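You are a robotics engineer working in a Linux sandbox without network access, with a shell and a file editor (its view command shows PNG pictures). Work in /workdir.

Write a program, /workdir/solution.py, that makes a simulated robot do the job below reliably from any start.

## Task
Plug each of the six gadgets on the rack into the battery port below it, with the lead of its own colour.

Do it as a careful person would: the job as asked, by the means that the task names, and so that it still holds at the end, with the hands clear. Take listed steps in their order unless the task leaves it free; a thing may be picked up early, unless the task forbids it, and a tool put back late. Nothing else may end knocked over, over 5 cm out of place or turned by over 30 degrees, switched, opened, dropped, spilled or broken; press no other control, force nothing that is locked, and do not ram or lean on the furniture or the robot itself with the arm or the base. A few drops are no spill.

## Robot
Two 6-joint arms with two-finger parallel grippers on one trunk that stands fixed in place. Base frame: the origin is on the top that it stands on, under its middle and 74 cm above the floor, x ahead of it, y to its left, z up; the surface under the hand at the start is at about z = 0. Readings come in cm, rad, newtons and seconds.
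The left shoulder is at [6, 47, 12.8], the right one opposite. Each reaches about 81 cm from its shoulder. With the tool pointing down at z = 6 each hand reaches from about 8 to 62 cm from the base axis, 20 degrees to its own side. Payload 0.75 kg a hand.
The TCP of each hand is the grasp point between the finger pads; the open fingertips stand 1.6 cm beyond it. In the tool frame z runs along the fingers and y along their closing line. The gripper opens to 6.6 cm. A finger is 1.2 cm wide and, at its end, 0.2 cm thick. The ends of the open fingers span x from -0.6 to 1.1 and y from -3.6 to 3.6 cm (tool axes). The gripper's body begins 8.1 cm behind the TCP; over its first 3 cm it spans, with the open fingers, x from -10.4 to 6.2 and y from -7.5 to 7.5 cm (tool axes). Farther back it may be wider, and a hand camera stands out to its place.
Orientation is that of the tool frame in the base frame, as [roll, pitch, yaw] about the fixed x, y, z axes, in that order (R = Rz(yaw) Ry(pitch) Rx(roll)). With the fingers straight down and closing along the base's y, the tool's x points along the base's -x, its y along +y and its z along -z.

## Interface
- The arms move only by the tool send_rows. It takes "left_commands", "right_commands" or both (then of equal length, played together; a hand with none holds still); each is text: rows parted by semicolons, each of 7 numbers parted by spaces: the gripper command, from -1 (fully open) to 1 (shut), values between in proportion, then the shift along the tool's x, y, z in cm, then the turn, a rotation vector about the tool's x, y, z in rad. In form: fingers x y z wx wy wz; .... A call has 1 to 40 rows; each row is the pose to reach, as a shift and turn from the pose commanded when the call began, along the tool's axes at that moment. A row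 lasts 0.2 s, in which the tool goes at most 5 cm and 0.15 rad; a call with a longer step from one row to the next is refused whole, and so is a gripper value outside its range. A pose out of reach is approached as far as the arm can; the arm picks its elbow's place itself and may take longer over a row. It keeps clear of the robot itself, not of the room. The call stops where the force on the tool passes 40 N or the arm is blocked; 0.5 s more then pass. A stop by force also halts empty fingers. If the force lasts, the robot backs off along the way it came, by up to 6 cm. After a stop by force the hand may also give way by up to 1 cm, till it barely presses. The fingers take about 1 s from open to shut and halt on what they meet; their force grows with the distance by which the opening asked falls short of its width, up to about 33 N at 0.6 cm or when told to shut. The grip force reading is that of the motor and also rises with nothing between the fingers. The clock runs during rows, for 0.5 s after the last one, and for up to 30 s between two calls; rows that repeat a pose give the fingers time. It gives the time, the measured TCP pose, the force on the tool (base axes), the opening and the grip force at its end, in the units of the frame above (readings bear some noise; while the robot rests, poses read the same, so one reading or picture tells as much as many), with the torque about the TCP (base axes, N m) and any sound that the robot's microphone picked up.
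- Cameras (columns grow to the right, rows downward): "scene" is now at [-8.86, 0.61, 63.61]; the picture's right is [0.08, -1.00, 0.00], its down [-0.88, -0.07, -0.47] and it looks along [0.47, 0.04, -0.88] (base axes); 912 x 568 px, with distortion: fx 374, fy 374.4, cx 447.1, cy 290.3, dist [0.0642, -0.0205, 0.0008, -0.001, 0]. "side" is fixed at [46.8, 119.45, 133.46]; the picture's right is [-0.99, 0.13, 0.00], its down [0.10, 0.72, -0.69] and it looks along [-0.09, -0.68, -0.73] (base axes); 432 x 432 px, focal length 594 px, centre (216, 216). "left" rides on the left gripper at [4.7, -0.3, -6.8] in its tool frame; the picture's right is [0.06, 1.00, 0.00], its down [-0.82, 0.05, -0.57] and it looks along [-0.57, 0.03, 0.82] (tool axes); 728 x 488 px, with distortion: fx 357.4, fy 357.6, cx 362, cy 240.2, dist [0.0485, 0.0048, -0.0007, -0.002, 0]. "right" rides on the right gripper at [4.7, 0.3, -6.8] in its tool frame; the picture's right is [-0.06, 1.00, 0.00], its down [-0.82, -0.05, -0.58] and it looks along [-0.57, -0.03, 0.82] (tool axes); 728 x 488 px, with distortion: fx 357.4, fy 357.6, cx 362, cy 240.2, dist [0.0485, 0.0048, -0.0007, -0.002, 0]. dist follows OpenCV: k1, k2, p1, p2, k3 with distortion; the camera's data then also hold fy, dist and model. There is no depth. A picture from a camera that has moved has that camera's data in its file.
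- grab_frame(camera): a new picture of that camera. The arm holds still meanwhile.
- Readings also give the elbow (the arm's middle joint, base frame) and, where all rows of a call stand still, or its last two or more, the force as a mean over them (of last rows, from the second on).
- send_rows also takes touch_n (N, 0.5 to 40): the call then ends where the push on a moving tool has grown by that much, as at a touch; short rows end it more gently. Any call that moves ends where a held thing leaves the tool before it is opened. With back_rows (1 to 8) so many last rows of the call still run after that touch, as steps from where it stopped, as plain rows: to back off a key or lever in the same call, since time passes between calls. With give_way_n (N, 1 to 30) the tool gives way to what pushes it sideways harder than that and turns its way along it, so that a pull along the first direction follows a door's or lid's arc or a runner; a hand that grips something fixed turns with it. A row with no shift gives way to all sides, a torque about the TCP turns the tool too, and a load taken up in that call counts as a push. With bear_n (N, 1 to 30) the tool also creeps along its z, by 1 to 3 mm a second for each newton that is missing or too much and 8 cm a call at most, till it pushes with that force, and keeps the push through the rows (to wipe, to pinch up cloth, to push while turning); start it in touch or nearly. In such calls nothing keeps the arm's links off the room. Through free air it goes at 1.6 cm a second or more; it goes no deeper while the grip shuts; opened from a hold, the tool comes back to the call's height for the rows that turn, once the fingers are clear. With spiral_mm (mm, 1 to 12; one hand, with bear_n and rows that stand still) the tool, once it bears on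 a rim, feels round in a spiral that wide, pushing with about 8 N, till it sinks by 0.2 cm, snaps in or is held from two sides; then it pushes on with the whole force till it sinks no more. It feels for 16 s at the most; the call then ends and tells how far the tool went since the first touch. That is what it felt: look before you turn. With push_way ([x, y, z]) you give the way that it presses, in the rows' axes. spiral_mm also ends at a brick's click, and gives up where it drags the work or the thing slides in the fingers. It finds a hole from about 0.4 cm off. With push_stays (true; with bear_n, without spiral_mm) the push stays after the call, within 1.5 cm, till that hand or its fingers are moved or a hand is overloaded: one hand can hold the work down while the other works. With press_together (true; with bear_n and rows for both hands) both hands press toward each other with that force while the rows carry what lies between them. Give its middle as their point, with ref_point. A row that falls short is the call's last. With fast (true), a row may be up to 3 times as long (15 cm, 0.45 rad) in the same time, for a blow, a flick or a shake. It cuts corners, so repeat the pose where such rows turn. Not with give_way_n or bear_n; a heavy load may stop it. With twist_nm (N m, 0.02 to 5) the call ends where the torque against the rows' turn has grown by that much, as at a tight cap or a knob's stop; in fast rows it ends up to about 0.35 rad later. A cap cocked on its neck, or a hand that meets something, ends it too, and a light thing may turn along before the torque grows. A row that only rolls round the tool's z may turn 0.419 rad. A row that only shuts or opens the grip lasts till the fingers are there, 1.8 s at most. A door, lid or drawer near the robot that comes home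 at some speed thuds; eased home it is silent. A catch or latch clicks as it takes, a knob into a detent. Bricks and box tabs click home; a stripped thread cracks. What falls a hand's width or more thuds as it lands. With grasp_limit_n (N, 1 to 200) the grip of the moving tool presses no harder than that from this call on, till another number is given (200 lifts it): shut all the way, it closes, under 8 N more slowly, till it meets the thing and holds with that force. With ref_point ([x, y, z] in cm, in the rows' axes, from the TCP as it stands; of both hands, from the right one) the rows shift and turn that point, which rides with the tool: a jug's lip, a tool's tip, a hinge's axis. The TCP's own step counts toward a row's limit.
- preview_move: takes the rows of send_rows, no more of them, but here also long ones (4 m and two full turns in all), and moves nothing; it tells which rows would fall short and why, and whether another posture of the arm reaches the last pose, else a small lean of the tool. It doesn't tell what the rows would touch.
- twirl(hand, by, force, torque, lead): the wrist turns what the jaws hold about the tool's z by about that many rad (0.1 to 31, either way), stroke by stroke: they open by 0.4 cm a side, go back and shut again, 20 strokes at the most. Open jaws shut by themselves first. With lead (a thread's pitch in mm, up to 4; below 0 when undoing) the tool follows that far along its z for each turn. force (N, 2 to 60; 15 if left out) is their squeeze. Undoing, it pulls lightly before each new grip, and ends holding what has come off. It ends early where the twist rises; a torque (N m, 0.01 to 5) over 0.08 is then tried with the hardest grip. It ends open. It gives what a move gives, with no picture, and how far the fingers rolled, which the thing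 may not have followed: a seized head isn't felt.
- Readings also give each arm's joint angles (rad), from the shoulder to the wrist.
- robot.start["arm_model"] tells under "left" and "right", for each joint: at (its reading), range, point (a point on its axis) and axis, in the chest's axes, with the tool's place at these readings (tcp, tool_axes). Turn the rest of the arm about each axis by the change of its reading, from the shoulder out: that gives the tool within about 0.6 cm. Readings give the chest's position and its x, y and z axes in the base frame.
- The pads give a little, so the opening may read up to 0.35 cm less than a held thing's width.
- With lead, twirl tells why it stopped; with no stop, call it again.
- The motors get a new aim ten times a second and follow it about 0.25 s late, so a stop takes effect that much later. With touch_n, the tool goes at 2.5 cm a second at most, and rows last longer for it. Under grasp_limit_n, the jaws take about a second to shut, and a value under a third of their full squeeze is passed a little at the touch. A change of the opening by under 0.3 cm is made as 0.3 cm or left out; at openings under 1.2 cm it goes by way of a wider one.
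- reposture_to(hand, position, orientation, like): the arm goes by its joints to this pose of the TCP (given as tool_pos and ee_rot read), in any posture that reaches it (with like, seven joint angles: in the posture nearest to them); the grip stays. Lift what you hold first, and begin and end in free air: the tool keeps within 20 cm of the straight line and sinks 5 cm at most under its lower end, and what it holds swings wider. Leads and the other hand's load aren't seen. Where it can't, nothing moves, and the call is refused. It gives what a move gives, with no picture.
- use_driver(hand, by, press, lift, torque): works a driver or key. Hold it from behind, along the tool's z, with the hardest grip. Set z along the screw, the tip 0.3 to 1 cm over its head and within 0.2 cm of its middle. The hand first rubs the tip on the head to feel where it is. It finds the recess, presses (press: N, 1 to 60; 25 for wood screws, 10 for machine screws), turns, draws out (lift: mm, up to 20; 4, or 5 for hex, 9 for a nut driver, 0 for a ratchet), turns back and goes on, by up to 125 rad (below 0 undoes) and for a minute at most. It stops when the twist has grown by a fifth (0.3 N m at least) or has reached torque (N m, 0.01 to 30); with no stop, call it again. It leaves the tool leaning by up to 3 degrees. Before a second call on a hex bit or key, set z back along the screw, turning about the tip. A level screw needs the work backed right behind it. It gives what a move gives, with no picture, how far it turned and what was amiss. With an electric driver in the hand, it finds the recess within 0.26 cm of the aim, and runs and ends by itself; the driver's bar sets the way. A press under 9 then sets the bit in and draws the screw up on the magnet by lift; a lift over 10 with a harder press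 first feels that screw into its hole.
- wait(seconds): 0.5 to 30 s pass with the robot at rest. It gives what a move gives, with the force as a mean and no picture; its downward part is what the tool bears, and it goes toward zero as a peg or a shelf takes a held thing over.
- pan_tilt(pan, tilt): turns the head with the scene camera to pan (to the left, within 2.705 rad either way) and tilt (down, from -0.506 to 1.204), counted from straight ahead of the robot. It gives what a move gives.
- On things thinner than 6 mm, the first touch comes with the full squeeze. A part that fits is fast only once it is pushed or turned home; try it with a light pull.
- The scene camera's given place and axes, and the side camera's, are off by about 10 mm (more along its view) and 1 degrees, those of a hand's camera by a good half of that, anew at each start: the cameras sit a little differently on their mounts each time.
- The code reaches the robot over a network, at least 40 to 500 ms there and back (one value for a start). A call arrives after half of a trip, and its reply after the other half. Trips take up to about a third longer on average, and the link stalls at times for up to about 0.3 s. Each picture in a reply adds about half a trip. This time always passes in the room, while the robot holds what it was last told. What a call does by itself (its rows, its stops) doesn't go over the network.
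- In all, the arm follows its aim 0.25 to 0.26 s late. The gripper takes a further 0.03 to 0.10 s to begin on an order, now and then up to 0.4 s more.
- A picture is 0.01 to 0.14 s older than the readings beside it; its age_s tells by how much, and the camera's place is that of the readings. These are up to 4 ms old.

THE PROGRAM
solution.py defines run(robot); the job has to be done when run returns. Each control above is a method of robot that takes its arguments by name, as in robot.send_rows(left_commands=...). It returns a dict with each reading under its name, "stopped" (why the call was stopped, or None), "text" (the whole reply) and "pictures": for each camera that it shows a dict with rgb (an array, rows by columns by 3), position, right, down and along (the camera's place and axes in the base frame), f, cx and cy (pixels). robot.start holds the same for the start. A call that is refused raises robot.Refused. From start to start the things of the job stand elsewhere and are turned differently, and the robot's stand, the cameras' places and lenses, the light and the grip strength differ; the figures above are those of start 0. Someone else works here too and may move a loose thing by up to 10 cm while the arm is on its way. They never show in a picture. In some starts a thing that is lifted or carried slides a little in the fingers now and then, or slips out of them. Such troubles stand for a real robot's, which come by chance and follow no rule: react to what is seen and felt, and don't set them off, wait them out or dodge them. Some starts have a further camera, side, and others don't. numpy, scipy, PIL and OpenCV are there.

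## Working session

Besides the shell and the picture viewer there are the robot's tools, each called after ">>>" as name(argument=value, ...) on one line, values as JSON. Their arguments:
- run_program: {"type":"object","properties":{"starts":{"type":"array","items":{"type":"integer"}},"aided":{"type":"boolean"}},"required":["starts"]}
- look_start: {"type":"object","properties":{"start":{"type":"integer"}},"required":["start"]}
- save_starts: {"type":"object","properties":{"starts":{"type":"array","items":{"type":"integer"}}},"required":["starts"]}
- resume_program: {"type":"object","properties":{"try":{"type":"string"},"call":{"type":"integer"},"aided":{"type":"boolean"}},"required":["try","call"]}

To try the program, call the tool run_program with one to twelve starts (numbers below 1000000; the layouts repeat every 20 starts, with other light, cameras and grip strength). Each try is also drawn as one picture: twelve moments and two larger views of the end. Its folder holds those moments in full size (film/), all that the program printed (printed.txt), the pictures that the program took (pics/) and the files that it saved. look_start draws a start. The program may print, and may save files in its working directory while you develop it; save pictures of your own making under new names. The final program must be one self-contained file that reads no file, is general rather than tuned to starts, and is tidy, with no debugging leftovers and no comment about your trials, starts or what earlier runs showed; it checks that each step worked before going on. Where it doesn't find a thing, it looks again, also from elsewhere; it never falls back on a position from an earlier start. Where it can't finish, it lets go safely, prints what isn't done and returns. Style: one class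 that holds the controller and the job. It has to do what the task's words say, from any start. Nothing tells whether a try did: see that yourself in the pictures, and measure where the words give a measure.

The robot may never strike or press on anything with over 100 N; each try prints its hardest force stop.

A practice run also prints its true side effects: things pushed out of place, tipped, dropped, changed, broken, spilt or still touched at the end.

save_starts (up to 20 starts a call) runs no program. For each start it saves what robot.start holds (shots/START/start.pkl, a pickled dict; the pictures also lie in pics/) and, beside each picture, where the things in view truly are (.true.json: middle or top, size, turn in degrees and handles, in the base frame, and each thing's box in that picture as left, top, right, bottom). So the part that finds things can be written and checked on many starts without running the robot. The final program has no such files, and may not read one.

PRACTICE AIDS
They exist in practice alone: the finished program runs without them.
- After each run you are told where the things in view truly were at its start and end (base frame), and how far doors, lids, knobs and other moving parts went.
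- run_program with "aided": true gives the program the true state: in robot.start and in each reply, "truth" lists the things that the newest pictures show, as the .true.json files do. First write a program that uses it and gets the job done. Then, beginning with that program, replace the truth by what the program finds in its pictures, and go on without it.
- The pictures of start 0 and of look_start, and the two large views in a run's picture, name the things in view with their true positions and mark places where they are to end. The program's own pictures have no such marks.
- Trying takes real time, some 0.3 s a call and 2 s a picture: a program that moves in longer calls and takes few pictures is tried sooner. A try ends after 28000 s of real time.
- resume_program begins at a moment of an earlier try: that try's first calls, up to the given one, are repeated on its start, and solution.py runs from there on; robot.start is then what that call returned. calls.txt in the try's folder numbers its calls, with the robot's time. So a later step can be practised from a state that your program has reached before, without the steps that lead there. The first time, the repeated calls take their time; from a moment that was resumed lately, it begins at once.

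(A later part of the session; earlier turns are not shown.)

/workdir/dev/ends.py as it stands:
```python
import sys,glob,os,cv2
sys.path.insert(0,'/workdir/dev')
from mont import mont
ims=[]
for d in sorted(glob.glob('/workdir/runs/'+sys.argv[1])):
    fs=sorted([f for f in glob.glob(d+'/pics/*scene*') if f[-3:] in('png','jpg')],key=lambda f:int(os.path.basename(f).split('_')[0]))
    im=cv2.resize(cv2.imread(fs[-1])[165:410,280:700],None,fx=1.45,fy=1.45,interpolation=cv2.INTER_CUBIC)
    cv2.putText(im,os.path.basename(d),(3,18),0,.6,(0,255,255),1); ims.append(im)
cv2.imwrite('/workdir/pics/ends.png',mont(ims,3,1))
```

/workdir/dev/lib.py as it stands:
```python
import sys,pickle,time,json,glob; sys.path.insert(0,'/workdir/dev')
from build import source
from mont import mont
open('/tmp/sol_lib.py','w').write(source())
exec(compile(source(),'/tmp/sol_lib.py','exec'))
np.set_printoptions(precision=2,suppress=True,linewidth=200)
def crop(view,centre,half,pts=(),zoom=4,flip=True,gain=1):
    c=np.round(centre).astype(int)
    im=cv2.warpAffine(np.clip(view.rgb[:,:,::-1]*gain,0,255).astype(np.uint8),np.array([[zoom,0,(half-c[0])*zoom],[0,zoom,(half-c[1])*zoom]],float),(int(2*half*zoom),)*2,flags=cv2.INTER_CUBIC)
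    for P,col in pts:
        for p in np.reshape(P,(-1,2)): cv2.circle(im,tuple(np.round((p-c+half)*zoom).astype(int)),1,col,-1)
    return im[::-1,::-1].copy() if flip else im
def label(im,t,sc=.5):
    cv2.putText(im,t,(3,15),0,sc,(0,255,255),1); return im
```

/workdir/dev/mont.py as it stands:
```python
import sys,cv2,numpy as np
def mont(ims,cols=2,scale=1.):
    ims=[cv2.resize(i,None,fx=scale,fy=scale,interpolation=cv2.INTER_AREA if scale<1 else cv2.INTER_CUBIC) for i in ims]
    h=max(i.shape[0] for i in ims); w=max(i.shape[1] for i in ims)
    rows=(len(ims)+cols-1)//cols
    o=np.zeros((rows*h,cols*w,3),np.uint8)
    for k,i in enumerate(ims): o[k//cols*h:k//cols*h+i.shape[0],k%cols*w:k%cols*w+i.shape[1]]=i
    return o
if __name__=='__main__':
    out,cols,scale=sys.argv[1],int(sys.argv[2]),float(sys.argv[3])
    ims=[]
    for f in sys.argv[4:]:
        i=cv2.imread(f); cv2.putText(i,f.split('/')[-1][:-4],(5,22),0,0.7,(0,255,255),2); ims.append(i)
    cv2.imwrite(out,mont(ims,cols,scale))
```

View /workdir/pics/h.png

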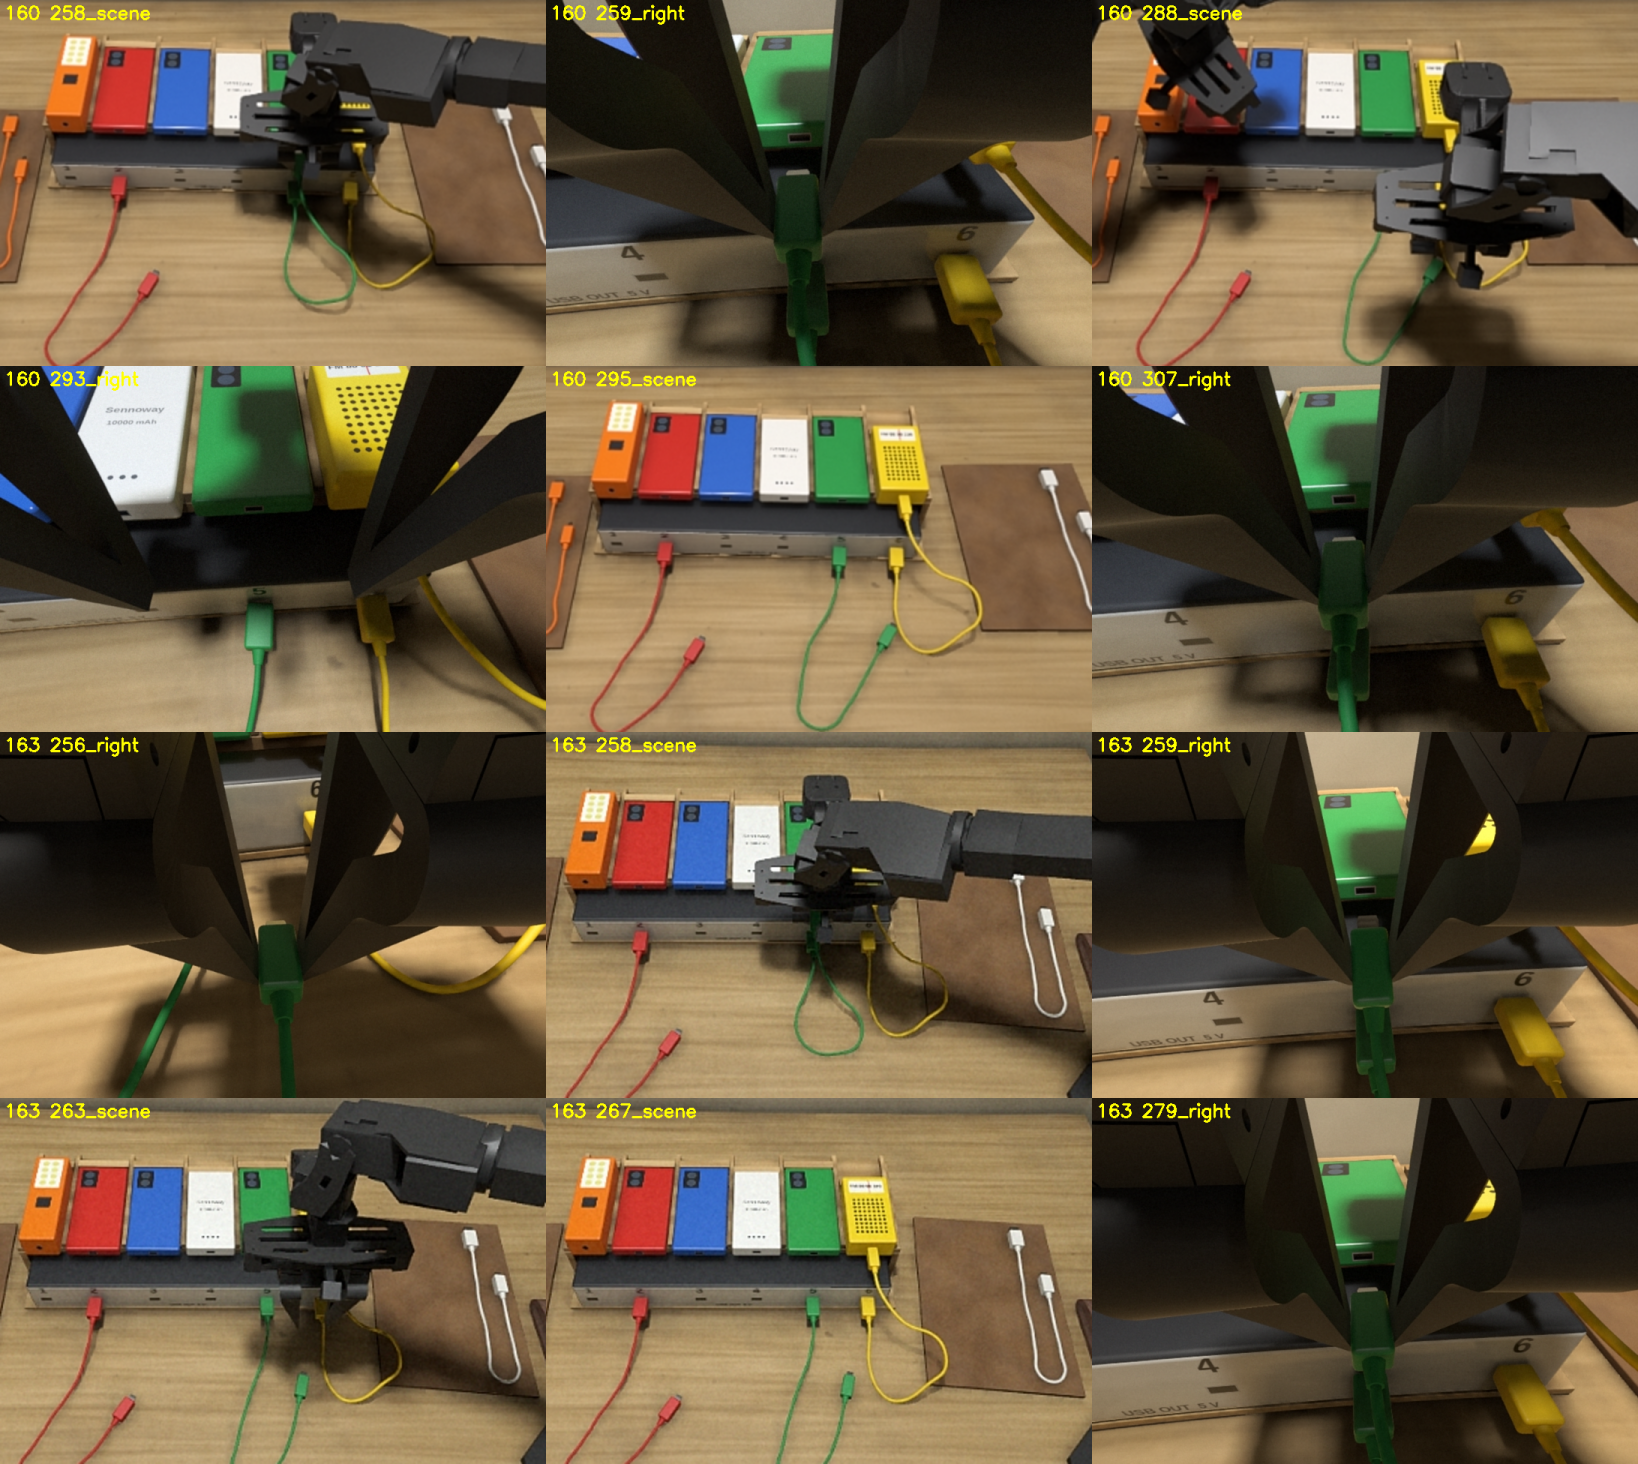

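>>> run_program(starts=[164,165,166,167,168,169,170,171,4193,52817,310440,777002])

```text
start 164: the program ran to its end; ended at 1049 s after 473 calls; force stops 0; side effects: none; picture: runs/030_start164/film.png
truly, at the start (base frame, cm): orange lead middle [29.0, 28.5, 0.9]; orange wide plug middle [42.7, 29.8, 1.2], turned -89.0 degrees; orange round plug middle [35.2, 26.9, 1.2], turned -89.0 degrees; red lead middle [26.9, -36.9, 0.9]; red wide plug middle [40.6, -35.4, 1.2], turned -88.0 degrees; red narrow plug middle [33.0, -38.4, 1.2], turned -88.0 degrees; blue lead middle [28.8, 40.7, 0.9]; blue wide plug middle [42.5, 42.0, 1.2], turned -89.0 degrees; blue narrow plug middle [34.9, 39.1, 1.2], turned -89.0 degrees; white lead middle [27.1, -43.0, 0.9]; white wide plug middle [40.8, -41.5, 1.2], turned -88.0 degrees; white narrow plug middle [33.2, -44.5, 1.2], turned -88.0 degrees; green lead middle [28.9, 34.6, 0.9]; green wide plug middle [42.6, 35.9, 1.2], turned -89.0 degrees; green narrow plug middle [35.0, 33.0, 1.2], turned -89.0 degrees; yellow lead middle [26.7, -30.8, 0.9]
truly, at the end (base frame, cm): orange lead middle [23.0, 12.5, 4.3]; orange wide plug middle [29.6, 15.4, 3.0], turned -92.0 degrees; orange round plug middle [33.4, 15.3, 8.8], turned -90.0 degrees; red lead middle [22.8, 6.1, 3.7]; red wide plug middle [29.5, 9.0, 3.0], turned -92.0 degrees; red narrow plug middle [33.2, 8.7, 7.9], turned -88.0 degrees; blue lead middle [22.8, -1.5, 3.8]; blue wide plug middle [29.4, 1.4, 3.0], turned -93.0 degrees; blue narrow plug middle [33.1, 1.2, 7.9], turned -86.0 degrees; white lead middle [23.1, -9.3, 3.9]; white wide plug middle [29.4, -6.0, 3.0], turned -92.0 degrees; white narrow plug middle [33.1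, -6.2, 8.1], turned -87.0 degrees; green lead middle [22.9, -16.0, 3.2]; green wide plug middle [29.3, -13.2, 3.0], turned -94.0 degrees; green narrow plug middle [33.0, -13.5, 7.9], turned -87.0 degrees; yellow lead middle [22.6, -23.4, 4.2]
All six gadgets are plugged in.

start 165: the program ran to its end; ended at 939 s after 480 calls; force stops 0; side effects: none; picture: runs/030_start165/film.png
truly, at the start (base frame, cm): orange lead middle [32.1, 27.5, 0.9]; orange wide plug middle [45.8, 29.1, 1.2], turned -88.0 degrees; orange round plug middle [38.3, 26.0, 1.2], turned -88.0 degrees; red lead middle [32.8, -37.2, 0.9]; red wide plug middle [46.5, -36.5, 1.2], turned -92.0 degrees; red narrow plug middle [38.7, -39.1, 1.2], turned -92.0 degrees; blue lead middle [31.7, 39.8, 0.9]; blue wide plug middle [45.4, 41.3, 1.2], turned -88.0 degrees; blue narrow plug middle [37.8, 38.2, 1.2], turned -88.0 degrees; white lead middle [32.6, -43.2, 0.9]; white wide plug middle [46.4, -42.6, 1.2], turned -92.0 degrees; white narrow plug middle [38.5, -45.2, 1.2], turned -92.0 degrees; green lead middle [31.9, 33.7, 0.9]; green wide plug middle [45.6, 35.2, 1.2], turned -88.0 degrees; green narrow plug middle [38.0, 32.1, 1.2], turned -88.0 degrees; yellow lead middle [32.9, -31.1, 0.9]
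truly, at the end (base frame, cm): orange lead middle [26.7, 13.0, 4.3]; orange wide plug middle [33.3, 15.9, 3.0], turned -92.0 degrees; orange round plug middle [37.1, 15.8, 8.8], turned -91.0 degrees; red lead middle [26.4, 6.9, 3.8]; red wide plug middle [33.1, 9.6, 3.0], turned -96.0 degrees; red narrow plug middle [36.9, 9.4, 7.9], turned -90.0 degrees; blue lead middle [26.5, -1.0, 3.7]; blue wide plug middle [33.1, 1.9, 3.0], turned -92.0 degrees; blue narrow plug middle [36.8, 1.6, 7.9], turned -88.0 degrees; white lead middle [26.3, -8.1, 4.1]; white wide plug middle [32.9, -5.3, 3.0], turned -96.0 degrees; white narrow plug middle [36.7, -5.6, 8.1], turned -88.0 degrees; green lead middle [26.4, -15.7, 3.5]; green wide plug middle [32.9, -12.7, 3.0], turned -93.0 degrees; green narrow plug middle [36.6, -13.1, 7.9], turned -86.0 degrees; yellow lead middle [26.3, -23.1, 4.2]
All six gadgets are plugged in.

start 166: the program ran to its end; ended at 866 s after 481 calls; force stops 0; side effects: none; picture: runs/030_start166/film.png
truly, at the start (base frame, cm): orange lead middle [25.8, 39.7, 0.9]; orange wide plug middle [39.6, 39.4, 1.2], turned -96.0 degrees; orange round plug middle [31.8, 37.4, 1.2], turned -96.0 degrees; red lead middle [27.6, -26.4, 0.9]; red wide plug middle [41.4, -25.9, 1.2], turned -92.0 degrees; red narrow plug middle [33.5, -28.4, 1.2], turned -92.0 degrees; blue lead middle [27.1, 51.9, 0.9]; blue wide plug middle [40.8, 51.5, 1.2], turned -96.0 degrees; blue narrow plug middle [32.9, 49.5, 1.2], turned -96.0 degrees; white lead middle [27.4, -32.5, 0.9]; white wide plug middle [41.1, -32.0, 1.2], turned -92.0 degrees; white narrow plug middle [33.3, -34.5, 1.2], turned -92.0 degrees; green lead middle [26.5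, 45.8, 0.9]; green wide plug middle [40.2, 45.5, 1.2], turned -96.0 degrees; green narrow plug middle [32.2, 43.5, 1.2], turned -96.0 degrees; yellow lead middle [27.9, -20.4, 0.9]
truly, at the end (base frame, cm): orange lead middle [18.7, 23.4, 4.5]; orange wide plug middle [25.1, 26.6, 3.0], turned -89.0 degrees; orange round plug middle [29.0, 26.7, 8.9], turned -88.0 degrees; red lead middle [18.8, 16.8, 3.5]; red wide plug middle [25.3, 20.3, 3.0], turned -91.0 degrees; red narrow plug middle [28.9, 20.1, 7.8], turned -78.0 degrees; blue lead middle [19.0, 9.6, 4.0]; blue wide plug middle [25.5, 12.7, 3.0], turned -89.0 degrees; blue narrow plug middle [29.3, 12.7, 7.9], turned -87.0 degrees; white lead middle [19.3, 2.2, 4.1]; white wide plug middle [25.8, 5.4, 3.0], turned -90.0 degrees; white narrow plug middle [29.5, 5.3, 8.1], turned -86.0 degrees; green lead middle [19.6, -4.6, 2.9]; green wide plug middle [25.9, -1.8, 3.0], turned -93.0 degrees; green narrow plug middle [29.6, -2.1, 7.9], turned -84.0 degrees; yellow lead middle [19.8, -12.5, 4.2]
green wide plug: stopped in row 10 (left hand): the held thing left the tool; the commanded pose is now the measured one
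All six gadgets are plugged in.

start 167: the program ran to its end; ended at 916 s after 443 calls; force stops 0; side effects: none; picture: runs/030_start167/film.png
truly, at the start (base frame, cm): orange lead middle [31.0, 26.8, 0.9]; orange wide plug middle [44.8, 27.5, 1.2], turned -92.0 degrees; orange round plug middle [37.1, 24.9, 1.2], turned -92.0 degrees; red lead middle [34.9, -37.2, 0.9]; red wide plug middle [48.6, -35.7, 1.2], turned -89.0 degrees; red narrow plug middle [40.9, -38.7, 1.2], turned -88.0 degrees; blue lead middle [31.4, 39.1, 0.9]; blue wide plug middle [45.2, 39.6, 1.2], turned -92.0 degrees; blue narrow plug middle [37.4, 37.1, 1.2], turned -92.0 degrees; white lead middle [35.1, -43.2, 0.9]; white wide plug middle [48.8, -41.8, 1.2], turned -89.0 degrees; white narrow plug middle [41.1, -44.8, 1.2], turned -88.0 degrees; green lead middle [31.2, 33.0, 0.9]; green wide plug middle [45.0, 33.5, 1.2], turned -92.0 degrees; green narrow plug middle [37.1, 31.0, 1.2], turned -92.0 degrees; yellow lead middle [34.7, -31.1, 0.9]
truly, at the end (base frame, cm): orange lead middle [28.8, 14.0, 4.3]; orange wide plug middle [35.5, 16.5, 3.0], turned -95.0 degrees; orange round plug middle [39.4, 16.2, 8.8], turned -94.0 degrees; red lead middle [28.3, 7.8, 3.7]; red wide plug middle [35.2, 10.1, 3.0], turned -96.0 degrees; red narrow plug middle [38.9, 9.8, 7.9], turned -92.0 degrees; blue lead middle [28.0, -0.1, 3.7]; blue wide plug middle [34.7, 2.5, 3.0], turned -94.0 degrees; blue narrow plug middle [38.4, 2.1, 7.9], turned -90.0 degrees; white lead middle [27.5, -7.5, 3.8]; white wide plug middle [34.2, -4.8, 3.0], turned -96.0 degrees; white narrow plug middle [37.8, -5.3, 8.0], turned -86.0 degrees; green lead middle [27.1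, -14.7, 3.5]; green wide plug middle [33.8, -12.0, 3.0], turned -97.0 degrees; green narrow plug middle [37.4, -12.6, 7.9], turned -90.0 degrees; yellow lead middle [26.6, -21.9, 4.2]
All six gadgets are plugged in.

start 168: the program ran to its end; ended at 943 s after 491 calls; force stops 0; side effects: none; picture: runs/030_start168/film.png
truly, at the start (base frame, cm): orange lead middle [33.6, 28.3, 0.9]; orange wide plug middle [47.3, 29.8, 1.2], turned -88.0 degrees; orange round plug middle [39.8, 26.8, 1.2], turned -88.0 degrees; red lead middle [33.4, -36.8, 0.9]; red wide plug middle [47.0, -34.4, 1.2], turned -85.0 degrees; red narrow plug middle [39.6, -37.9, 1.2], turned -85.0 degrees; blue lead middle [33.2, 40.6, 0.9]; blue wide plug middle [47.0, 42.0, 1.2], turned -88.0 degrees; blue narrow plug middle [39.3, 39.0, 1.2], turned -88.0 degrees; white lead middle [34.0, -42.8, 0.9]; white wide plug middle [47.6, -40.5, 1.2], turned -85.0 degrees; white narrow plug middle [40.1, -44.0, 1.2], turned -85.0 degrees; green lead middle [33.4, 34.5, 0.9]; green wide plug middle [47.1, 35.9, 1.2], turned -88.0 degrees; green narrow plug middle [39.5, 32.9, 1.2], turned -88.0 degrees; yellow lead middle [32.8, -30.7, 0.9]
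truly, at the end (base frame, cm): orange lead middle [25.1, 12.9, 4.3]; orange wide plug middle [31.5, 16.2, 3.0], turned -89.0 degrees; orange round plug middle [35.3, 16.3, 8.8], turned -87.0 degrees; red lead middle [25.1, 6.9, 3.7]; red wide plug middle [31.7, 9.8, 3.0], turned -92.0 degrees; red narrow plug middle [35.4, 9.9, 7.9], turned -85.0 degrees; blue lead middle [25.6, -1.0, 3.7]; blue wide plug middle [32.1, 2.2, 3.0], turned -89.0 degrees; blue narrow plug middle [35.8, 2.2, 7.9], turned -84.0 degrees; white lead middle [26.0, -8.4, 4.0]; white wide plug middle [32.4, -5.2, 3.0], turned -88.0 degrees; white narrow plug middle [36.1, -5.2, 8.1], turned -85.0 degrees; green lead middle [26.2, -15.4, 3.6]; green wide plug middle [32.7, -12.3, 3.0], turned -92.0 degrees; green narrow plug middle [36.4, -12.5, 7.9], turned -84.0 degrees; yellow lead middle [26.6, -22.8, 4.1]
All six gadgets are plugged in.

start 169: the program ran to its end; ended at 897 s after 427 calls; force stops 0; side effects: none; picture: runs/030_start169/film.png
truly, at the start (base frame, cm): orange lead middle [33.6, 27.0, 0.9]; orange wide plug middle [47.3, 28.4, 1.2], turned -89.0 degrees; orange round plug middle [39.8, 25.4, 1.2], turned -89.0 degrees; red lead middle [31.5, -37.1, 0.9]; red wide plug middle [45.2, -36.1, 1.2], turned -90.0 degrees; red narrow plug middle [37.5, -38.8, 1.2], turned -90.0 degrees; blue lead middle [33.3, 39.2, 0.9]; blue wide plug middle [47.0, 40.6, 1.2], turned -89.0 degrees; blue narrow plug middle [39.4, 37.6, 1.2], turned -89.0 degrees; white lead middle [31.4, -43.1, 0.9]; white wide plug middle [45.2, -42.2, 1.2], turned -90.0 degrees; white narrow plug middle [37.4, -44.9, 1.2], turned -90.0 degrees; green lead middle [33.5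, 33.1, 0.9]; green wide plug middle [47.2, 34.5, 1.2], turned -89.0 degrees; green narrow plug middle [39.5, 31.5, 1.2], turned -89.0 degrees; yellow lead middle [31.5, -31.0, 0.9]
truly, at the end (base frame, cm): orange lead middle [24.0, 11.8, 4.2]; orange wide plug middle [30.4, 15.2, 3.0], turned -85.0 degrees; orange round plug middle [34.2, 15.6, 8.8], turned -85.0 degrees; red lead middle [24.5, 5.4, 3.7]; red wide plug middle [31.0, 8.8, 3.0], turned -85.0 degrees; red narrow plug middle [34.6, 9.1, 7.9], turned -81.0 degrees; blue lead middle [25.4, -2.3, 3.7]; blue wide plug middle [31.5, 1.3, 3.0], turned -88.0 degrees; blue narrow plug middle [35.3, 1.5, 7.9], turned -81.0 degrees; white lead middle [26.1, -9.6, 4.0]; white wide plug middle [32.3, -5.9, 3.0], turned -89.0 degrees; white narrow plug middle [36.0, -5.9, 8.1], turned -82.0 degrees; green lead middle [26.7, -16.6, 3.5]; green wide plug middle [32.9, -13.2, 3.0], turned -89.0 degrees; green narrow plug middle [36.7, -13.2, 7.9], turned -81.0 degrees; yellow lead middle [27.5, -24.2, 4.1]
All six gadgets are plugged in.

start 170: the program ran to its end; ended at 908 s after 469 calls; force stops 0; side effects: none; picture: runs/030_start170/film.png
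truly, at the start (base frame, cm): orange lead middle [31.5, 27.2, 0.9]; orange wide plug middle [45.2, 28.8, 1.2], turned -88.0 degrees; orange round plug middle [37.7, 25.7, 1.2], turned -88.0 degrees; red lead middle [35.5, -37.3, 0.9]; red wide plug middle [49.2, -36.6, 1.2], turned -92.0 degrees; red narrow plug middle [41.4, -39.2, 1.2], turned -91.0 degrees; blue lead middle [31.0, 39.4, 0.9]; blue wide plug middle [44.7, 41.0, 1.2], turned -88.0 degrees; blue narrow plug middle [37.1, 37.9, 1.2], turned -88.0 degrees; white lead middle [35.3, -43.4, 0.9]; white wide plug middle [49.1, -42.7, 1.2], turned -92.0 degrees; white narrow plug middle [41.3, -45.3, 1.2], turned -91.0 degrees; green lead middle [31.2, 33.3, 0.9]; green wide plug middle [44.9, 34.9, 1.2], turned -88.0 degrees; green narrow plug middle [37.3, 31.8, 1.2], turned -88.0 degrees; yellow lead middle [35.6, -31.2, 0.9]
truly, at the end (base frame, cm): orange lead middle [22.2, 12.4, 4.4]; orange wide plug middle [28.5, 15.9, 3.0], turned -86.0 degrees; orange round plug middle [32.4, 16.2, 8.9], turned -85.0 degrees; red lead middle [22.6, 6.1, 3.7]; red wide plug middle [29.1, 9.5, 3.0], turned -86.0 degrees; red narrow plug middle [32.8, 9.7, 7.9], turned -83.0 degrees; blue lead middle [23.5, -1.5, 3.8]; blue wide plug middle [29.8, 1.9, 3.0], turned -85.0 degrees; blue narrow plug middle [33.5, 2.2, 7.9], turned -83.0 degrees; white lead middle [24.2, -8.9, 4.0]; white wide plug middle [30.5, -5.4, 3.0], turned -86.0 degrees; white narrow plug middle [34.2, -5.2, 8.1], turned -82.0 degrees; green lead middle [24.7, -15.9, 3.6]; green wide plug middle [31.1, -12.6, 3.0], turned -87.0 degrees; green narrow plug middle [34.8, -12.6, 7.9], turned -80.0 degrees; yellow lead middle [25.6, -23.5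, 4.2]
All six gadgets are plugged in.

start 171: the program ran to its end; ended at 884 s after 445 calls; force stops 0; side effects: none; picture: runs/030_start171/film.png
truly, at the start (base frame, cm): orange lead middle [26.1, 24.1, 0.9]; orange wide plug middle [39.9, 24.0, 1.2], turned -95.0 degrees; orange round plug middle [32.1, 21.9, 1.2], turned -95.0 degrees; red lead middle [29.8, -41.0, 0.9]; red wide plug middle [43.5, -39.7, 1.2], turned -89.0 degrees; red narrow plug middle [35.8, -42.7, 1.2], turned -89.0 degrees; blue lead middle [27.1, 36.3, 0.9]; blue wide plug middle [40.9, 36.2, 1.2], turned -95.0 degrees; blue narrow plug middle [33.0, 34.0, 1.2], turned -95.0 degrees; white lead middle [29.9, -47.1, 0.9]; white wide plug middle [43.6, -45.8, 1.2], turned -89.0 degrees; white narrow plug middle [35.9, -48.8, 1.2], turned -89.0 degrees; green lead middle [26.6, 30.3, 0.9]; green wide plug middle [40.4, 30.1, 1.2], turned -95.0 degrees; green narrow plug middle [32.5, 28.0, 1.2], turned -95.0 degrees; yellow lead middle [29.7, -35.0, 0.9]
truly, at the end (base frame, cm): orange lead middle [18.5, 10.4, 4.4]; orange wide plug middle [25.3, 12.8, 3.0], turned -95.0 degrees; orange round plug middle [29.1, 12.6, 8.9], turned -94.0 degrees; red lead middle [18.0, 3.9, 3.8]; red wide plug middle [24.8, 6.4, 3.0], turned -95.0 degrees; red narrow plug middle [28.5, 6.1, 7.9], turned -92.0 degrees; blue lead middle [17.8, -3.7, 3.3]; blue wide plug middle [24.3, -1.1, 3.0], turned -96.0 degrees; blue narrow plug middle [28.0, -1.4, 7.9], turned -92.0 degrees; white lead middle [17.5, -11.4, 3.6]; white wide plug middle [23.8, -8.4, 3.0], turned -95.0 degrees; white narrow plug middle [27.4, -8.8, 8.1], turned -93.0 degrees; green lead middle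 [16.9, -18.3, 3.0]; green wide plug middle [23.2, -15.7, 3.0], turned -95.0 degrees; green narrow plug middle [26.9, -16.1, 7.9], turned -92.0 degrees; yellow lead middle [16.0, -25.5, 4.2]
All six gadgets are plugged in.

start 4193: the program ran to its end; ended at 1588 s after 748 calls; force stops 0; side effects: none; picture: runs/030_start4193/film.png
truly, at the start (base frame, cm): orange lead middle [35.1, 21.4, 0.9]; orange wide plug middle [48.3, 25.4, 1.2], turned -78.0 degrees; orange round plug middle [41.5, 21.0, 1.2], turned -78.0 degrees; red lead middle [34.0, -42.4, 0.9]; red wide plug middle [47.7, -40.8, 1.2], turned -88.0 degrees; red narrow plug middle [40.1, -43.9, 1.2], turned -88.0 degrees; blue lead middle [32.5, 33.3, 0.9]; blue wide plug middle [45.7, 37.3, 1.2], turned -78.0 degrees; blue narrow plug middle [38.7, 32.9, 1.2], turned -78.0 degrees; white lead middle [34.3, -48.4, 0.9]; white wide plug middle [47.9, -46.9, 1.2], turned -88.0 degrees; white narrow plug middle [40.3, -50.0, 1.2], turned -88.0 degrees; green lead middle [33.8, 27.4, 0.9]; green wide plug middle [47.0, 31.3, 1.2], turned -78.0 degrees; green narrow plug middle [40.0, 27.0, 1.2], turned -78.0 degrees; yellow lead middle [33.8, -36.3, 0.9]
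truly, at the end (base frame, cm): orange lead middle [28.0, 6.9, 4.2]; orange wide plug middle [34.5, 10.0, 3.0], turned -91.0 degrees; orange round plug middle [38.3, 10.0, 8.9], turned -87.0 degrees; red lead middle [28.1, 0.5, 3.6]; red wide plug middle [34.7, 3.6, 3.0], turned -90.0 degrees; red narrow plug middle [38.4, 3.5, 7.9], turned -83.0 degrees; blue lead middle [28.4, -7.1, 3.5]; blue wide plug middle [34.8, -3.9, 3.0], turned -93.0 degrees; blue narrow plug middle [38.6, -4.2, 7.9], turned -84.0 degrees; white lead middle [28.6, -14.4, 4.0]; white wide plug middle [35.1, -11.2, 3.0], turned -92.0 degrees; white narrow plug middle [38.8, -11.5, 8.1], turned -85.0 degrees; green lead middle [28.9, -21.8, 3.5]; green wide plug middle [35.3, -18.5, 3.0], turned -93.0 degrees; green narrow plug middle [39.0, -18.8, 7.9], turned -82.0 degrees; yellow lead middle [29.3, -28.9, 3.4]
yellow wide plug: it lies among the plugged leads
yellow wide plug: it lies among the plugged leads
yellow wide plug: it is not to be seen within reach
yellow wide plug: stopped in row 4 (right hand): the force on the tool changed by as much as was asked; the commanded pose now lies on the row's line, as far along as the tool got
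yellow wide plug: stopped in row 4 (right hand): the force on the tool changed by as much as was asked; the commanded pose now lies on the row's line, as far along as the tool got
orange round plug: it is not to be seen within reach
orange round plug: it is not to be seen within reach
orange round plug: it is not to be seen within reach
orange round plug: it is not to be seen within reach
orange round plug: it is not to be seen within reach
yellow wide plug: it lies among the plugged leads
yellow wide plug: it has moved
yellow wide plug: it is not to be seen within reach
yellow wide plug: it has moved
yellow wide plug: it has moved
orange round plug: it is not to be seen within reach
orange round plug: it is not to be seen within reach
orange round plug: it is not to be seen within reach
orange round plug: it is not to be seen within reach
orange round plug: it is not to be seen within reach
Not plugged in: orange round plug, yellow wide plug, yellow round plug

start 52817: the program ran to its end; ended at 1274 s after 742 calls; force stops 1, the hardest at 49 N; side effects: none; picture: runs/030_start52817/film.png
truly, at the start (base frame, cm): orange lead middle [33.6, 23.1, 0.9]; orange wide plug middle [47.4, 23.0, 1.2], turned -95.0 degrees; orange round plug middle [39.6, 20.8, 1.2], turned -95.0 degrees; red lead middle [34.0, -41.0, 0.9]; red wide plug middle [47.7, -39.6, 1.2], turned -89.0 degrees; red narrow plug middle [40.0, -42.6, 1.2], turned -89.0 degrees; blue lead middle [34.7, 35.3, 0.9]; blue wide plug middle [48.4, 35.1, 1.2], turned -95.0 degrees; blue narrow plug middle [40.5, 33.0, 1.2], turned -95.0 degrees; white lead middle [34.1, -47.1, 0.9]; white wide plug middle [47.8, -45.7, 1.2], turned -89.0 degrees; white narrow plug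 middle [40.1, -48.7, 1.2], turned -89.0 degrees; green lead middle [34.2, 29.2, 0.9]; green wide plug middle [47.9, 29.1, 1.2], turned -95.0 degrees; green narrow plug middle [40.0, 26.9, 1.2], turned -95.0 degrees; yellow lead middle [33.8, -35.0, 0.9]
truly, at the end (base frame, cm): orange lead middle [27.4, 7.4, 4.3]; orange wide plug middle [33.8, 10.8, 3.0], turned -88.0 degrees; orange round plug middle [37.6, 10.9, 8.8], turned -87.0 degrees; red lead middle [27.7, 1.2, 3.7]; red wide plug middle [34.2, 4.5, 3.0], turned -88.0 degrees; red narrow plug middle [37.9, 4.6, 7.9], turned -86.0 degrees; blue lead middle [28.2, -6.4, 3.7]; blue wide plug middle [34.6, -3.2, 3.0], turned -87.0 degrees; blue narrow plug middle [38.3, -3.1, 7.9], turned -85.0 degrees; white lead middle [28.7, -13.8, 4.0]; white wide plug middle [35.0, -10.4, 3.0], turned -90.0 degrees; white narrow plug middle [38.8, -10.4, 8.1], turned -85.0 degrees; green lead middle [29.1, -21.0, 3.6]; green wide plug middle [35.4, -17.7, 3.0], turned -89.0 degrees; green narrow plug middle [39.1, -17.7, 7.9], turned -84.0 degrees; yellow lead middle [29.4, -28.3, 4.2]
yellow round plug: it has moved
yellow round plug: it is not to be seen within reach
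yellow round plug: it is not to be seen within reach
yellow round plug: it is not to be seen within reach
yellow round plug: it is not to be seen within reach
orange round plug: stopped in row 35 (left hand): the force on the tool passed its limit at 49 N (the readings are from after the stop); the commanded pose is now the measured one
orange round plug: it is not to be seen within reach
orange round plug: it is not to be seen within reach
orange round plug: it is not to be seen within reach
orange round plug: it is not to be seen within reach
yellow round plug: it is not to be seen within reach
yellow round plug: it is not to be seen within reach
yellow round plug: it is not to be seen within reach
yellow round plug: it is not to be seen within reach
yellow round plug: it is not to be seen within reach
orange round plug: it is not to be seen within reach
orange round plug: it is not to be seen within reach
orange round plug: it is not to be seen within reach
orange round plug: it is not to be seen within reach
orange round plug: it is not to be seen within reach
Not plugged in: orange round plug, yellow round plug

start 310440: the program ran to its end; ended at 797 s after 444 calls; force stops 0; side effects: none; picture: runs/030_start310440/film.png
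truly, at the start (base frame, cm): orange lead middle [32.2, 26.7, 0.9]; orange wide plug middle [45.9, 27.8, 1.2], turned -90.0 degrees; orange round plug middle [38.4, 25.0, 1.2], turned -90.0 degrees; red lead middle [34.2, -36.7, 0.9]; red wide plug middle [47.9, -35.6, 1.2], turned -90.0 degrees; red narrow plug middle [40.2, -38.4, 1.2], turned -90.0 degrees; blue lead middle [32.2, 38.9, 0.9]; blue wide plug middle [46.0, 40.0, 1.2], turned -90.0 degrees; blue narrow plug middle [38.2, 37.2, 1.2], turned -90.0 degrees; white lead middle [34.2, -42.7, 0.9]; white wide plug middle [47.9, -41.7, 1.2], turned -90.0 degrees; white narrow plug middle [40.2, -44.5, 1.2], turned -90.0 degrees; green lead middle [32.2, 32.9, 0.9]; green wide plug middle [46.0, 33.9, 1.2], turned -90.0 degrees; green narrow plug middle [38.2, 31.1, 1.2], turned -90.0 degrees; yellow lead middle [34.2, -30.6, 0.9]
truly, at the end (base frame, cm): orange lead middle [27.8, 15.2, 4.4]; orange wide plug middle [34.5, 18.0, 3.0], turned -93.0 degrees; orange round plug middle [38.4, 17.8, 8.8], turned -92.0 degrees; red lead middle [27.5, 9.0, 3.7]; red wide plug middle [34.3, 11.6, 3.0], turned -93.0 degrees; red narrow plug middle [38.0, 11.4, 7.9], turned -89.0 degrees; blue lead middle [27.4, 1.3, 3.7]; blue wide plug middle [34.0, 4.1, 3.0], turned -95.0 degrees; blue narrow plug middle [37.8, 3.8, 7.9], turned -89.0 degrees; white lead middle [27.2, -6.3, 3.8]; white wide plug middle [33.8, -3.3, 3.0], turned -93.0 degrees; white narrow plug middle [37.4, -3.7, 8.0], turned -84.0 degrees; green lead middle [27.3, -13.8, 3.5]; green wide plug middle [33.6, -10.6, 3.0], turned -93.0 degrees; green narrow plug middle [37.3, -10.9, 7.9], turned -89.0 degrees; yellow lead middle [26.8, -20.7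, 4.2]
All six gadgets are plugged in.

start 777002: the program ran to its end; ended at 870 s after 483 calls; force stops 0; side effects: none; picture: runs/030_start777002/film.png
truly, at the start (base frame, cm): orange lead middle [33.8, 17.7, 0.9]; orange wide plug middle [47.4, 19.7, 1.2], turned -86.0 degrees; orange round plug middle [40.1, 16.4, 1.2], turned -86.0 degrees; red lead middle [31.2, -46.0, 0.9]; red wide plug middle [45.0, -45.8, 1.2], turned -94.0 degrees; red narrow plug middle [37.1, -48.1, 1.2], turned -94.0 degrees; blue lead middle [33.0, 29.9, 0.9]; blue wide plug middle [46.6, 31.8, 1.2], turned -86.0 degrees; blue narrow plug middle [39.1, 28.5, 1.2], turned -86.0 degrees; white lead middle [30.8, -52.0, 0.9]; white wide plug middle [44.6, -51.9, 1.2], turned -94.0 degrees; white narrow plug middle [36.7, -54.2, 1.2], turned -94.0 degrees; green lead middle [33.4, 23.8, 0.9]; green wide plug middle [47.0, 25.8, 1.2], turned -86.0 degrees; green narrow plug middle [39.5, 22.5, 1.2], turned -86.0 degrees; yellow lead middle [31.7, -39.9, 0.9]
truly, at the end (base frame, cm): orange lead middle [26.2, 2.7, 4.6]; orange wide plug middle [32.7, 6.0, 3.0], turned -87.0 degrees; orange round plug middle [36.6, 6.2, 8.9], turned -86.0 degrees; red lead middle [26.7, -3.7, 3.6]; red wide plug middle [33.1, -0.4, 3.0], turned -88.0 degrees; red narrow plug middle [36.8, -0.3, 7.9], turned -84.0 degrees; blue lead middle [27.2, -11.3, 3.6]; blue wide plug middle [33.6, -8.0, 3.0], turned -88.0 degrees; blue narrow plug middle [37.3, -8.0, 7.9], turned -84.0 degrees; white lead middle [27.9, -18.9, 4.0]; white wide plug middle [34.1, -15.3, 3.0], turned -87.0 degrees; white narrow plug middle [37.8, -15.3, 8.1], turned -83.0 degrees; green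 lead middle [28.2, -25.8, 3.6]; green wide plug middle [34.6, -22.6, 3.0], turned -88.0 degrees; green narrow plug middle [38.3, -22.6, 7.9], turned -82.0 degrees; yellow lead middle [28.9, -33.4, 4.2]
All six gadgets are plugged in.
```

```bash
cd /workdir; mkdir -p keep && for s in 4193 52817; do cp -r runs/030_start$s keep/; done; python3 dev/ends.py '030*'; cat dev/rl.py; ls runs/030_start4193/pics | grep -v json | tr '\n' ' '; echo;echo; ls runs/030_start52817/pics | grep -v json | tr '\n' ' '
```

```text
from lib import *
import os
KIND={v:k for k,v in BODIES.items()}
class Run:
    def __init__(s,d):
        s.d=d=d if '/' in d else glob.glob(f'/workdir/runs/{d}')[0]; s.name=os.path.basename(d).replace('start','')
        s.L=pickle.load(open(d+'/log.pkl','rb')); s.P={l['idx']:l for l in s.L if l['t']=='pic'}
        s.files=sorted([f for f in glob.glob(d+'/pics/*.png')+glob.glob(d+'/pics/*.jpg') if not os.path.basename(f).startswith('000')],key=lambda f:int(os.path.basename(f).split('_')[0]))
        s.cal={l['arm']:l for l in s.L if l['t']=='cal'}; s.fits=[l for l in s.L if l['t']=='fit']
    def view(s,idx,T=None,wood=None):
        f=f'{s.d}/v{idx:03d}.jpg'
        if not os.path.exists(f): f=s.files[idx-1]; assert s.P[idx]['cam'] in f
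        v=make_view(dict(s.P[idx]['pic'],rgb=cv2.imread(f)[:,:,::-1])); v.idx=idx; c=s.P[idx]['cam']
        if c in s.cal: v.pose=s.P[idx]['tools'][c]@s.cal[c]['mount']; v.wood=s.cal[c]['wood']
        if T is not None: v.pose=T; v.wood=wood
        return v
def fitcrop(v,colour,size,T,text,half=75,zoom=2):
    o=plug_outline(size,carry(inv(T),v.pose[:3,3]),colour=='white'); off,pl=plug_edges(v,colour,T,o,.12)
    return label(crop(v,project(v,T[:3,3]),half,[(project(v,carry(T,o[0]+o[1]*off[:,None]))[pl>.2],(255,0,255)),(project(v,carry(T,o[0])),(255,255,0))],zoom),text)
000_left.png 000_right.png 000_scene.png 000_side.png 009_scene.png 011_left.png 014_left.png 016_left.png 019_left.png 021_left.png 024_left.png 026_left.png 029_left.png 033_right.png 035_right.png 038_right.png 040_right.png 043_right.png 045_right.png 048_right.png 050_right.png 053_scene.png 054_scene.png 055_scene.png 057_right.png 060_right.png 066_right.png 072_scene.png 073_right.png 098_scene.png 100_right.png 102_right.png 108_right.png 111_scene.png 112_right.png 137_scene.png 139_left.png 141_left.png 147_left.png 156_scene.png 158_right.png 160_right.png 166_right.png 171_scene.png 172_right.png 194_scene.png 196_right.png 198_right.png 203_right.png 205_scene.png 206_right.png 234_scene.png 236_right.png 238_right.png 243_right.png 248_scene.png 249_right.png 263_scene.png 265_right.png 267_right.png 272_right.png 274_scene.png 275_right.png 289_scene.png 291_left.png 293_left.png 298_left.png 306_scene.png 308_right.png 310_right.png 315_right.png 320_scene.png 321_right.png 333_scene.png 335_right.png 337_right.png 342_right.png 344_scene.png 345_right.png 360_scene.png 362_right.png 364_right.png 369_right.png 377_scene.png 379_left.png 381_left.png 386_left.png 390_scene.png 391_left.png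 414_scene.png 416_left.png 418_left.png 423_left.png 425_scene.png 426_left.png 450_scene.png 452_left.png 454_left.png 456_left.png 461_left.png 465_scene.png 466_left.png 488_scene.png 490_left.png 492_left.png 497_left.png 499_scene.png 500_left.png 519_scene.png 520_scene.png 522_right.png 525_scene.png 527_left.png 529_left.png 531_left.png 533_left.png 536_right.png 539_scene.png 540_scene.png 542_right.png 544_scene.png 546_left.png 548_left.png 550_left.png 552_left.png 555_right.png 558_left.png 561_right.png 564_scene.png 566_left.png 568_left.png 570_left.png 572_left.png 575_right.png 577_right.png 581_scene.png 582_right.png 606_scene.png 611_right.png 613_right.png 617_scene.png 618_right.png 642_scene.png 647_left.png 649_scene.png 651_left.png 653_left.png 655_left.png 658_scene.png 660_left.png 662_left.png 664_left.png 667_scene.png 669_left.png 671_left.png 673_left.png 676_scene.png 678_left.png 680_left.png 682_left.png 685_scene.png 687_left.png 689_left.png 691_left.png 694_scene.png 695_scene.png 697_right.png 700_scene.png 702_left.png 704_left.png 706_left.png 709_scene.png 710_scene.png 712_left.png 714_left.png 716_left.png 718_left.png 721_right.png 724_left.png 727_right.png 730_scene.png 732_left.png 734_left.png 736_left.png 739_scene.png 740_scene.png 742_left.png 744_left.png 746_left.png 749_scene.png 751_left.png 753_left.png 755_left.png 758_scene.png 760_left.png 762_left.png 764_left.png 767_scene.png 769_left.png 771_left.png 773_left.png 776_scene.png 778_left.png 780_left.png 782_left.png 785_scene.png 787_left.png 789_left.png 791_left.png 794_scene.png 

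000_left.png 000_right.png 000_scene.png 000_side.png 008_scene.png 010_left.png 013_left.png 015_left.png 017_left.png 020_left.png 022_left.png 024_left.png 027_left.png 031_right.png 033_right.png 035_right.png 038_right.png 040_right.png 042_right.png 045_right.png 047_right.png 050_scene.png 051_scene.png 052_scene.png 054_right.png 057_right.png 063_right.png 069_scene.png 070_right.png 097_scene.png 099_right.png 101_right.png 107_right.png 110_scene.png 111_right.png 136_scene.png 138_left.png 140_left.png 146_left.png 155_scene.png 157_right.png 159_right.png 165_right.png 170_scene.png 171_right.png 193_scene.png 195_right.png 197_right.png 202_right.png 204_scene.png 205_right.png 230_scene.png 232_right.png 234_right.png 239_right.png 244_scene.png 245_right.png 268_scene.png 270_right.png 272_right.png 277_right.png 279_scene.png 280_right.png 294_scene.png 296_left.png 298_left.png 303_left.png 311_scene.png 313_right.png 315_right.png 320_right.png 325_scene.png 326_right.png 339_scene.png 341_right.png 343_right.png 348_right.png 350_scene.png 351_right.png 364_scene.png 366_right.png 368_right.png 373_right.png 381_scene.png 383_left.png 385_left.png 390_left.png 394_scene.png 395_left.png 406_scene.png 408_left.png 410_left.png 415_left.png 417_scene.png 418_left.png 445_scene.png 447_left.png 449_left.png 451_left.png 456_left.png 460_scene.png 461_left.png 490_scene.png 492_left.png 494_left.png 499_left.png 501_scene.png 502_left.png 527_scene.png 528_scene.png 530_right.png 532_scene.png 534_left.png 536_left.png 538_left.png 540_left.png 543_scene.png 545_left.png 547_left.png 549_left.png 551_left.png 554_right.png 557_scene.png 559_left.png 561_left.png 563_left.png 565_left.png 568_right.png 571_scene.png 573_left.png 575_left.png 577_left.png 579_left.png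 582_right.png 585_scene.png 587_left.png 589_left.png 591_left.png 593_left.png 596_right.png 598_scene.png 601_left.png 603_scene.png 605_left.png 607_left.png 613_scene.png 615_left.png 617_left.png 619_left.png 621_left.png 624_scene.png 626_left.png 628_left.png 630_left.png 632_left.png 635_scene.png 637_left.png 639_left.png 641_left.png 643_left.png 646_scene.png 648_left.png 650_left.png 652_left.png 654_left.png 657_scene.png 658_scene.png 660_left.png 662_left.png 664_left.png 666_left.png 669_right.png 672_scene.png 674_left.png 676_left.png 678_left.png 680_left.png 683_right.png 686_scene.png 688_left.png 690_left.png 692_left.png 694_left.png 697_right.png 700_scene.png 702_left.png 704_left.png 706_left.png 708_left.png 711_right.png 714_scene.png 716_left.png 718_left.png 720_left.png 722_left.png 725_right.png 728_scene.png 730_left.png 732_left.png 734_left.png 736_left.png 739_scene.png 741_left.png 743_left.png 745_left.png 747_left.png 750_scene.png 752_left.png 754_left.png 756_left.png 758_left.png 761_scene.png 763_left.png 765_left.png 767_left.png 769_left.png 772_scene.png 774_left.png 776_left.png 778_left.png 780_left.png 783_scene.png 
```

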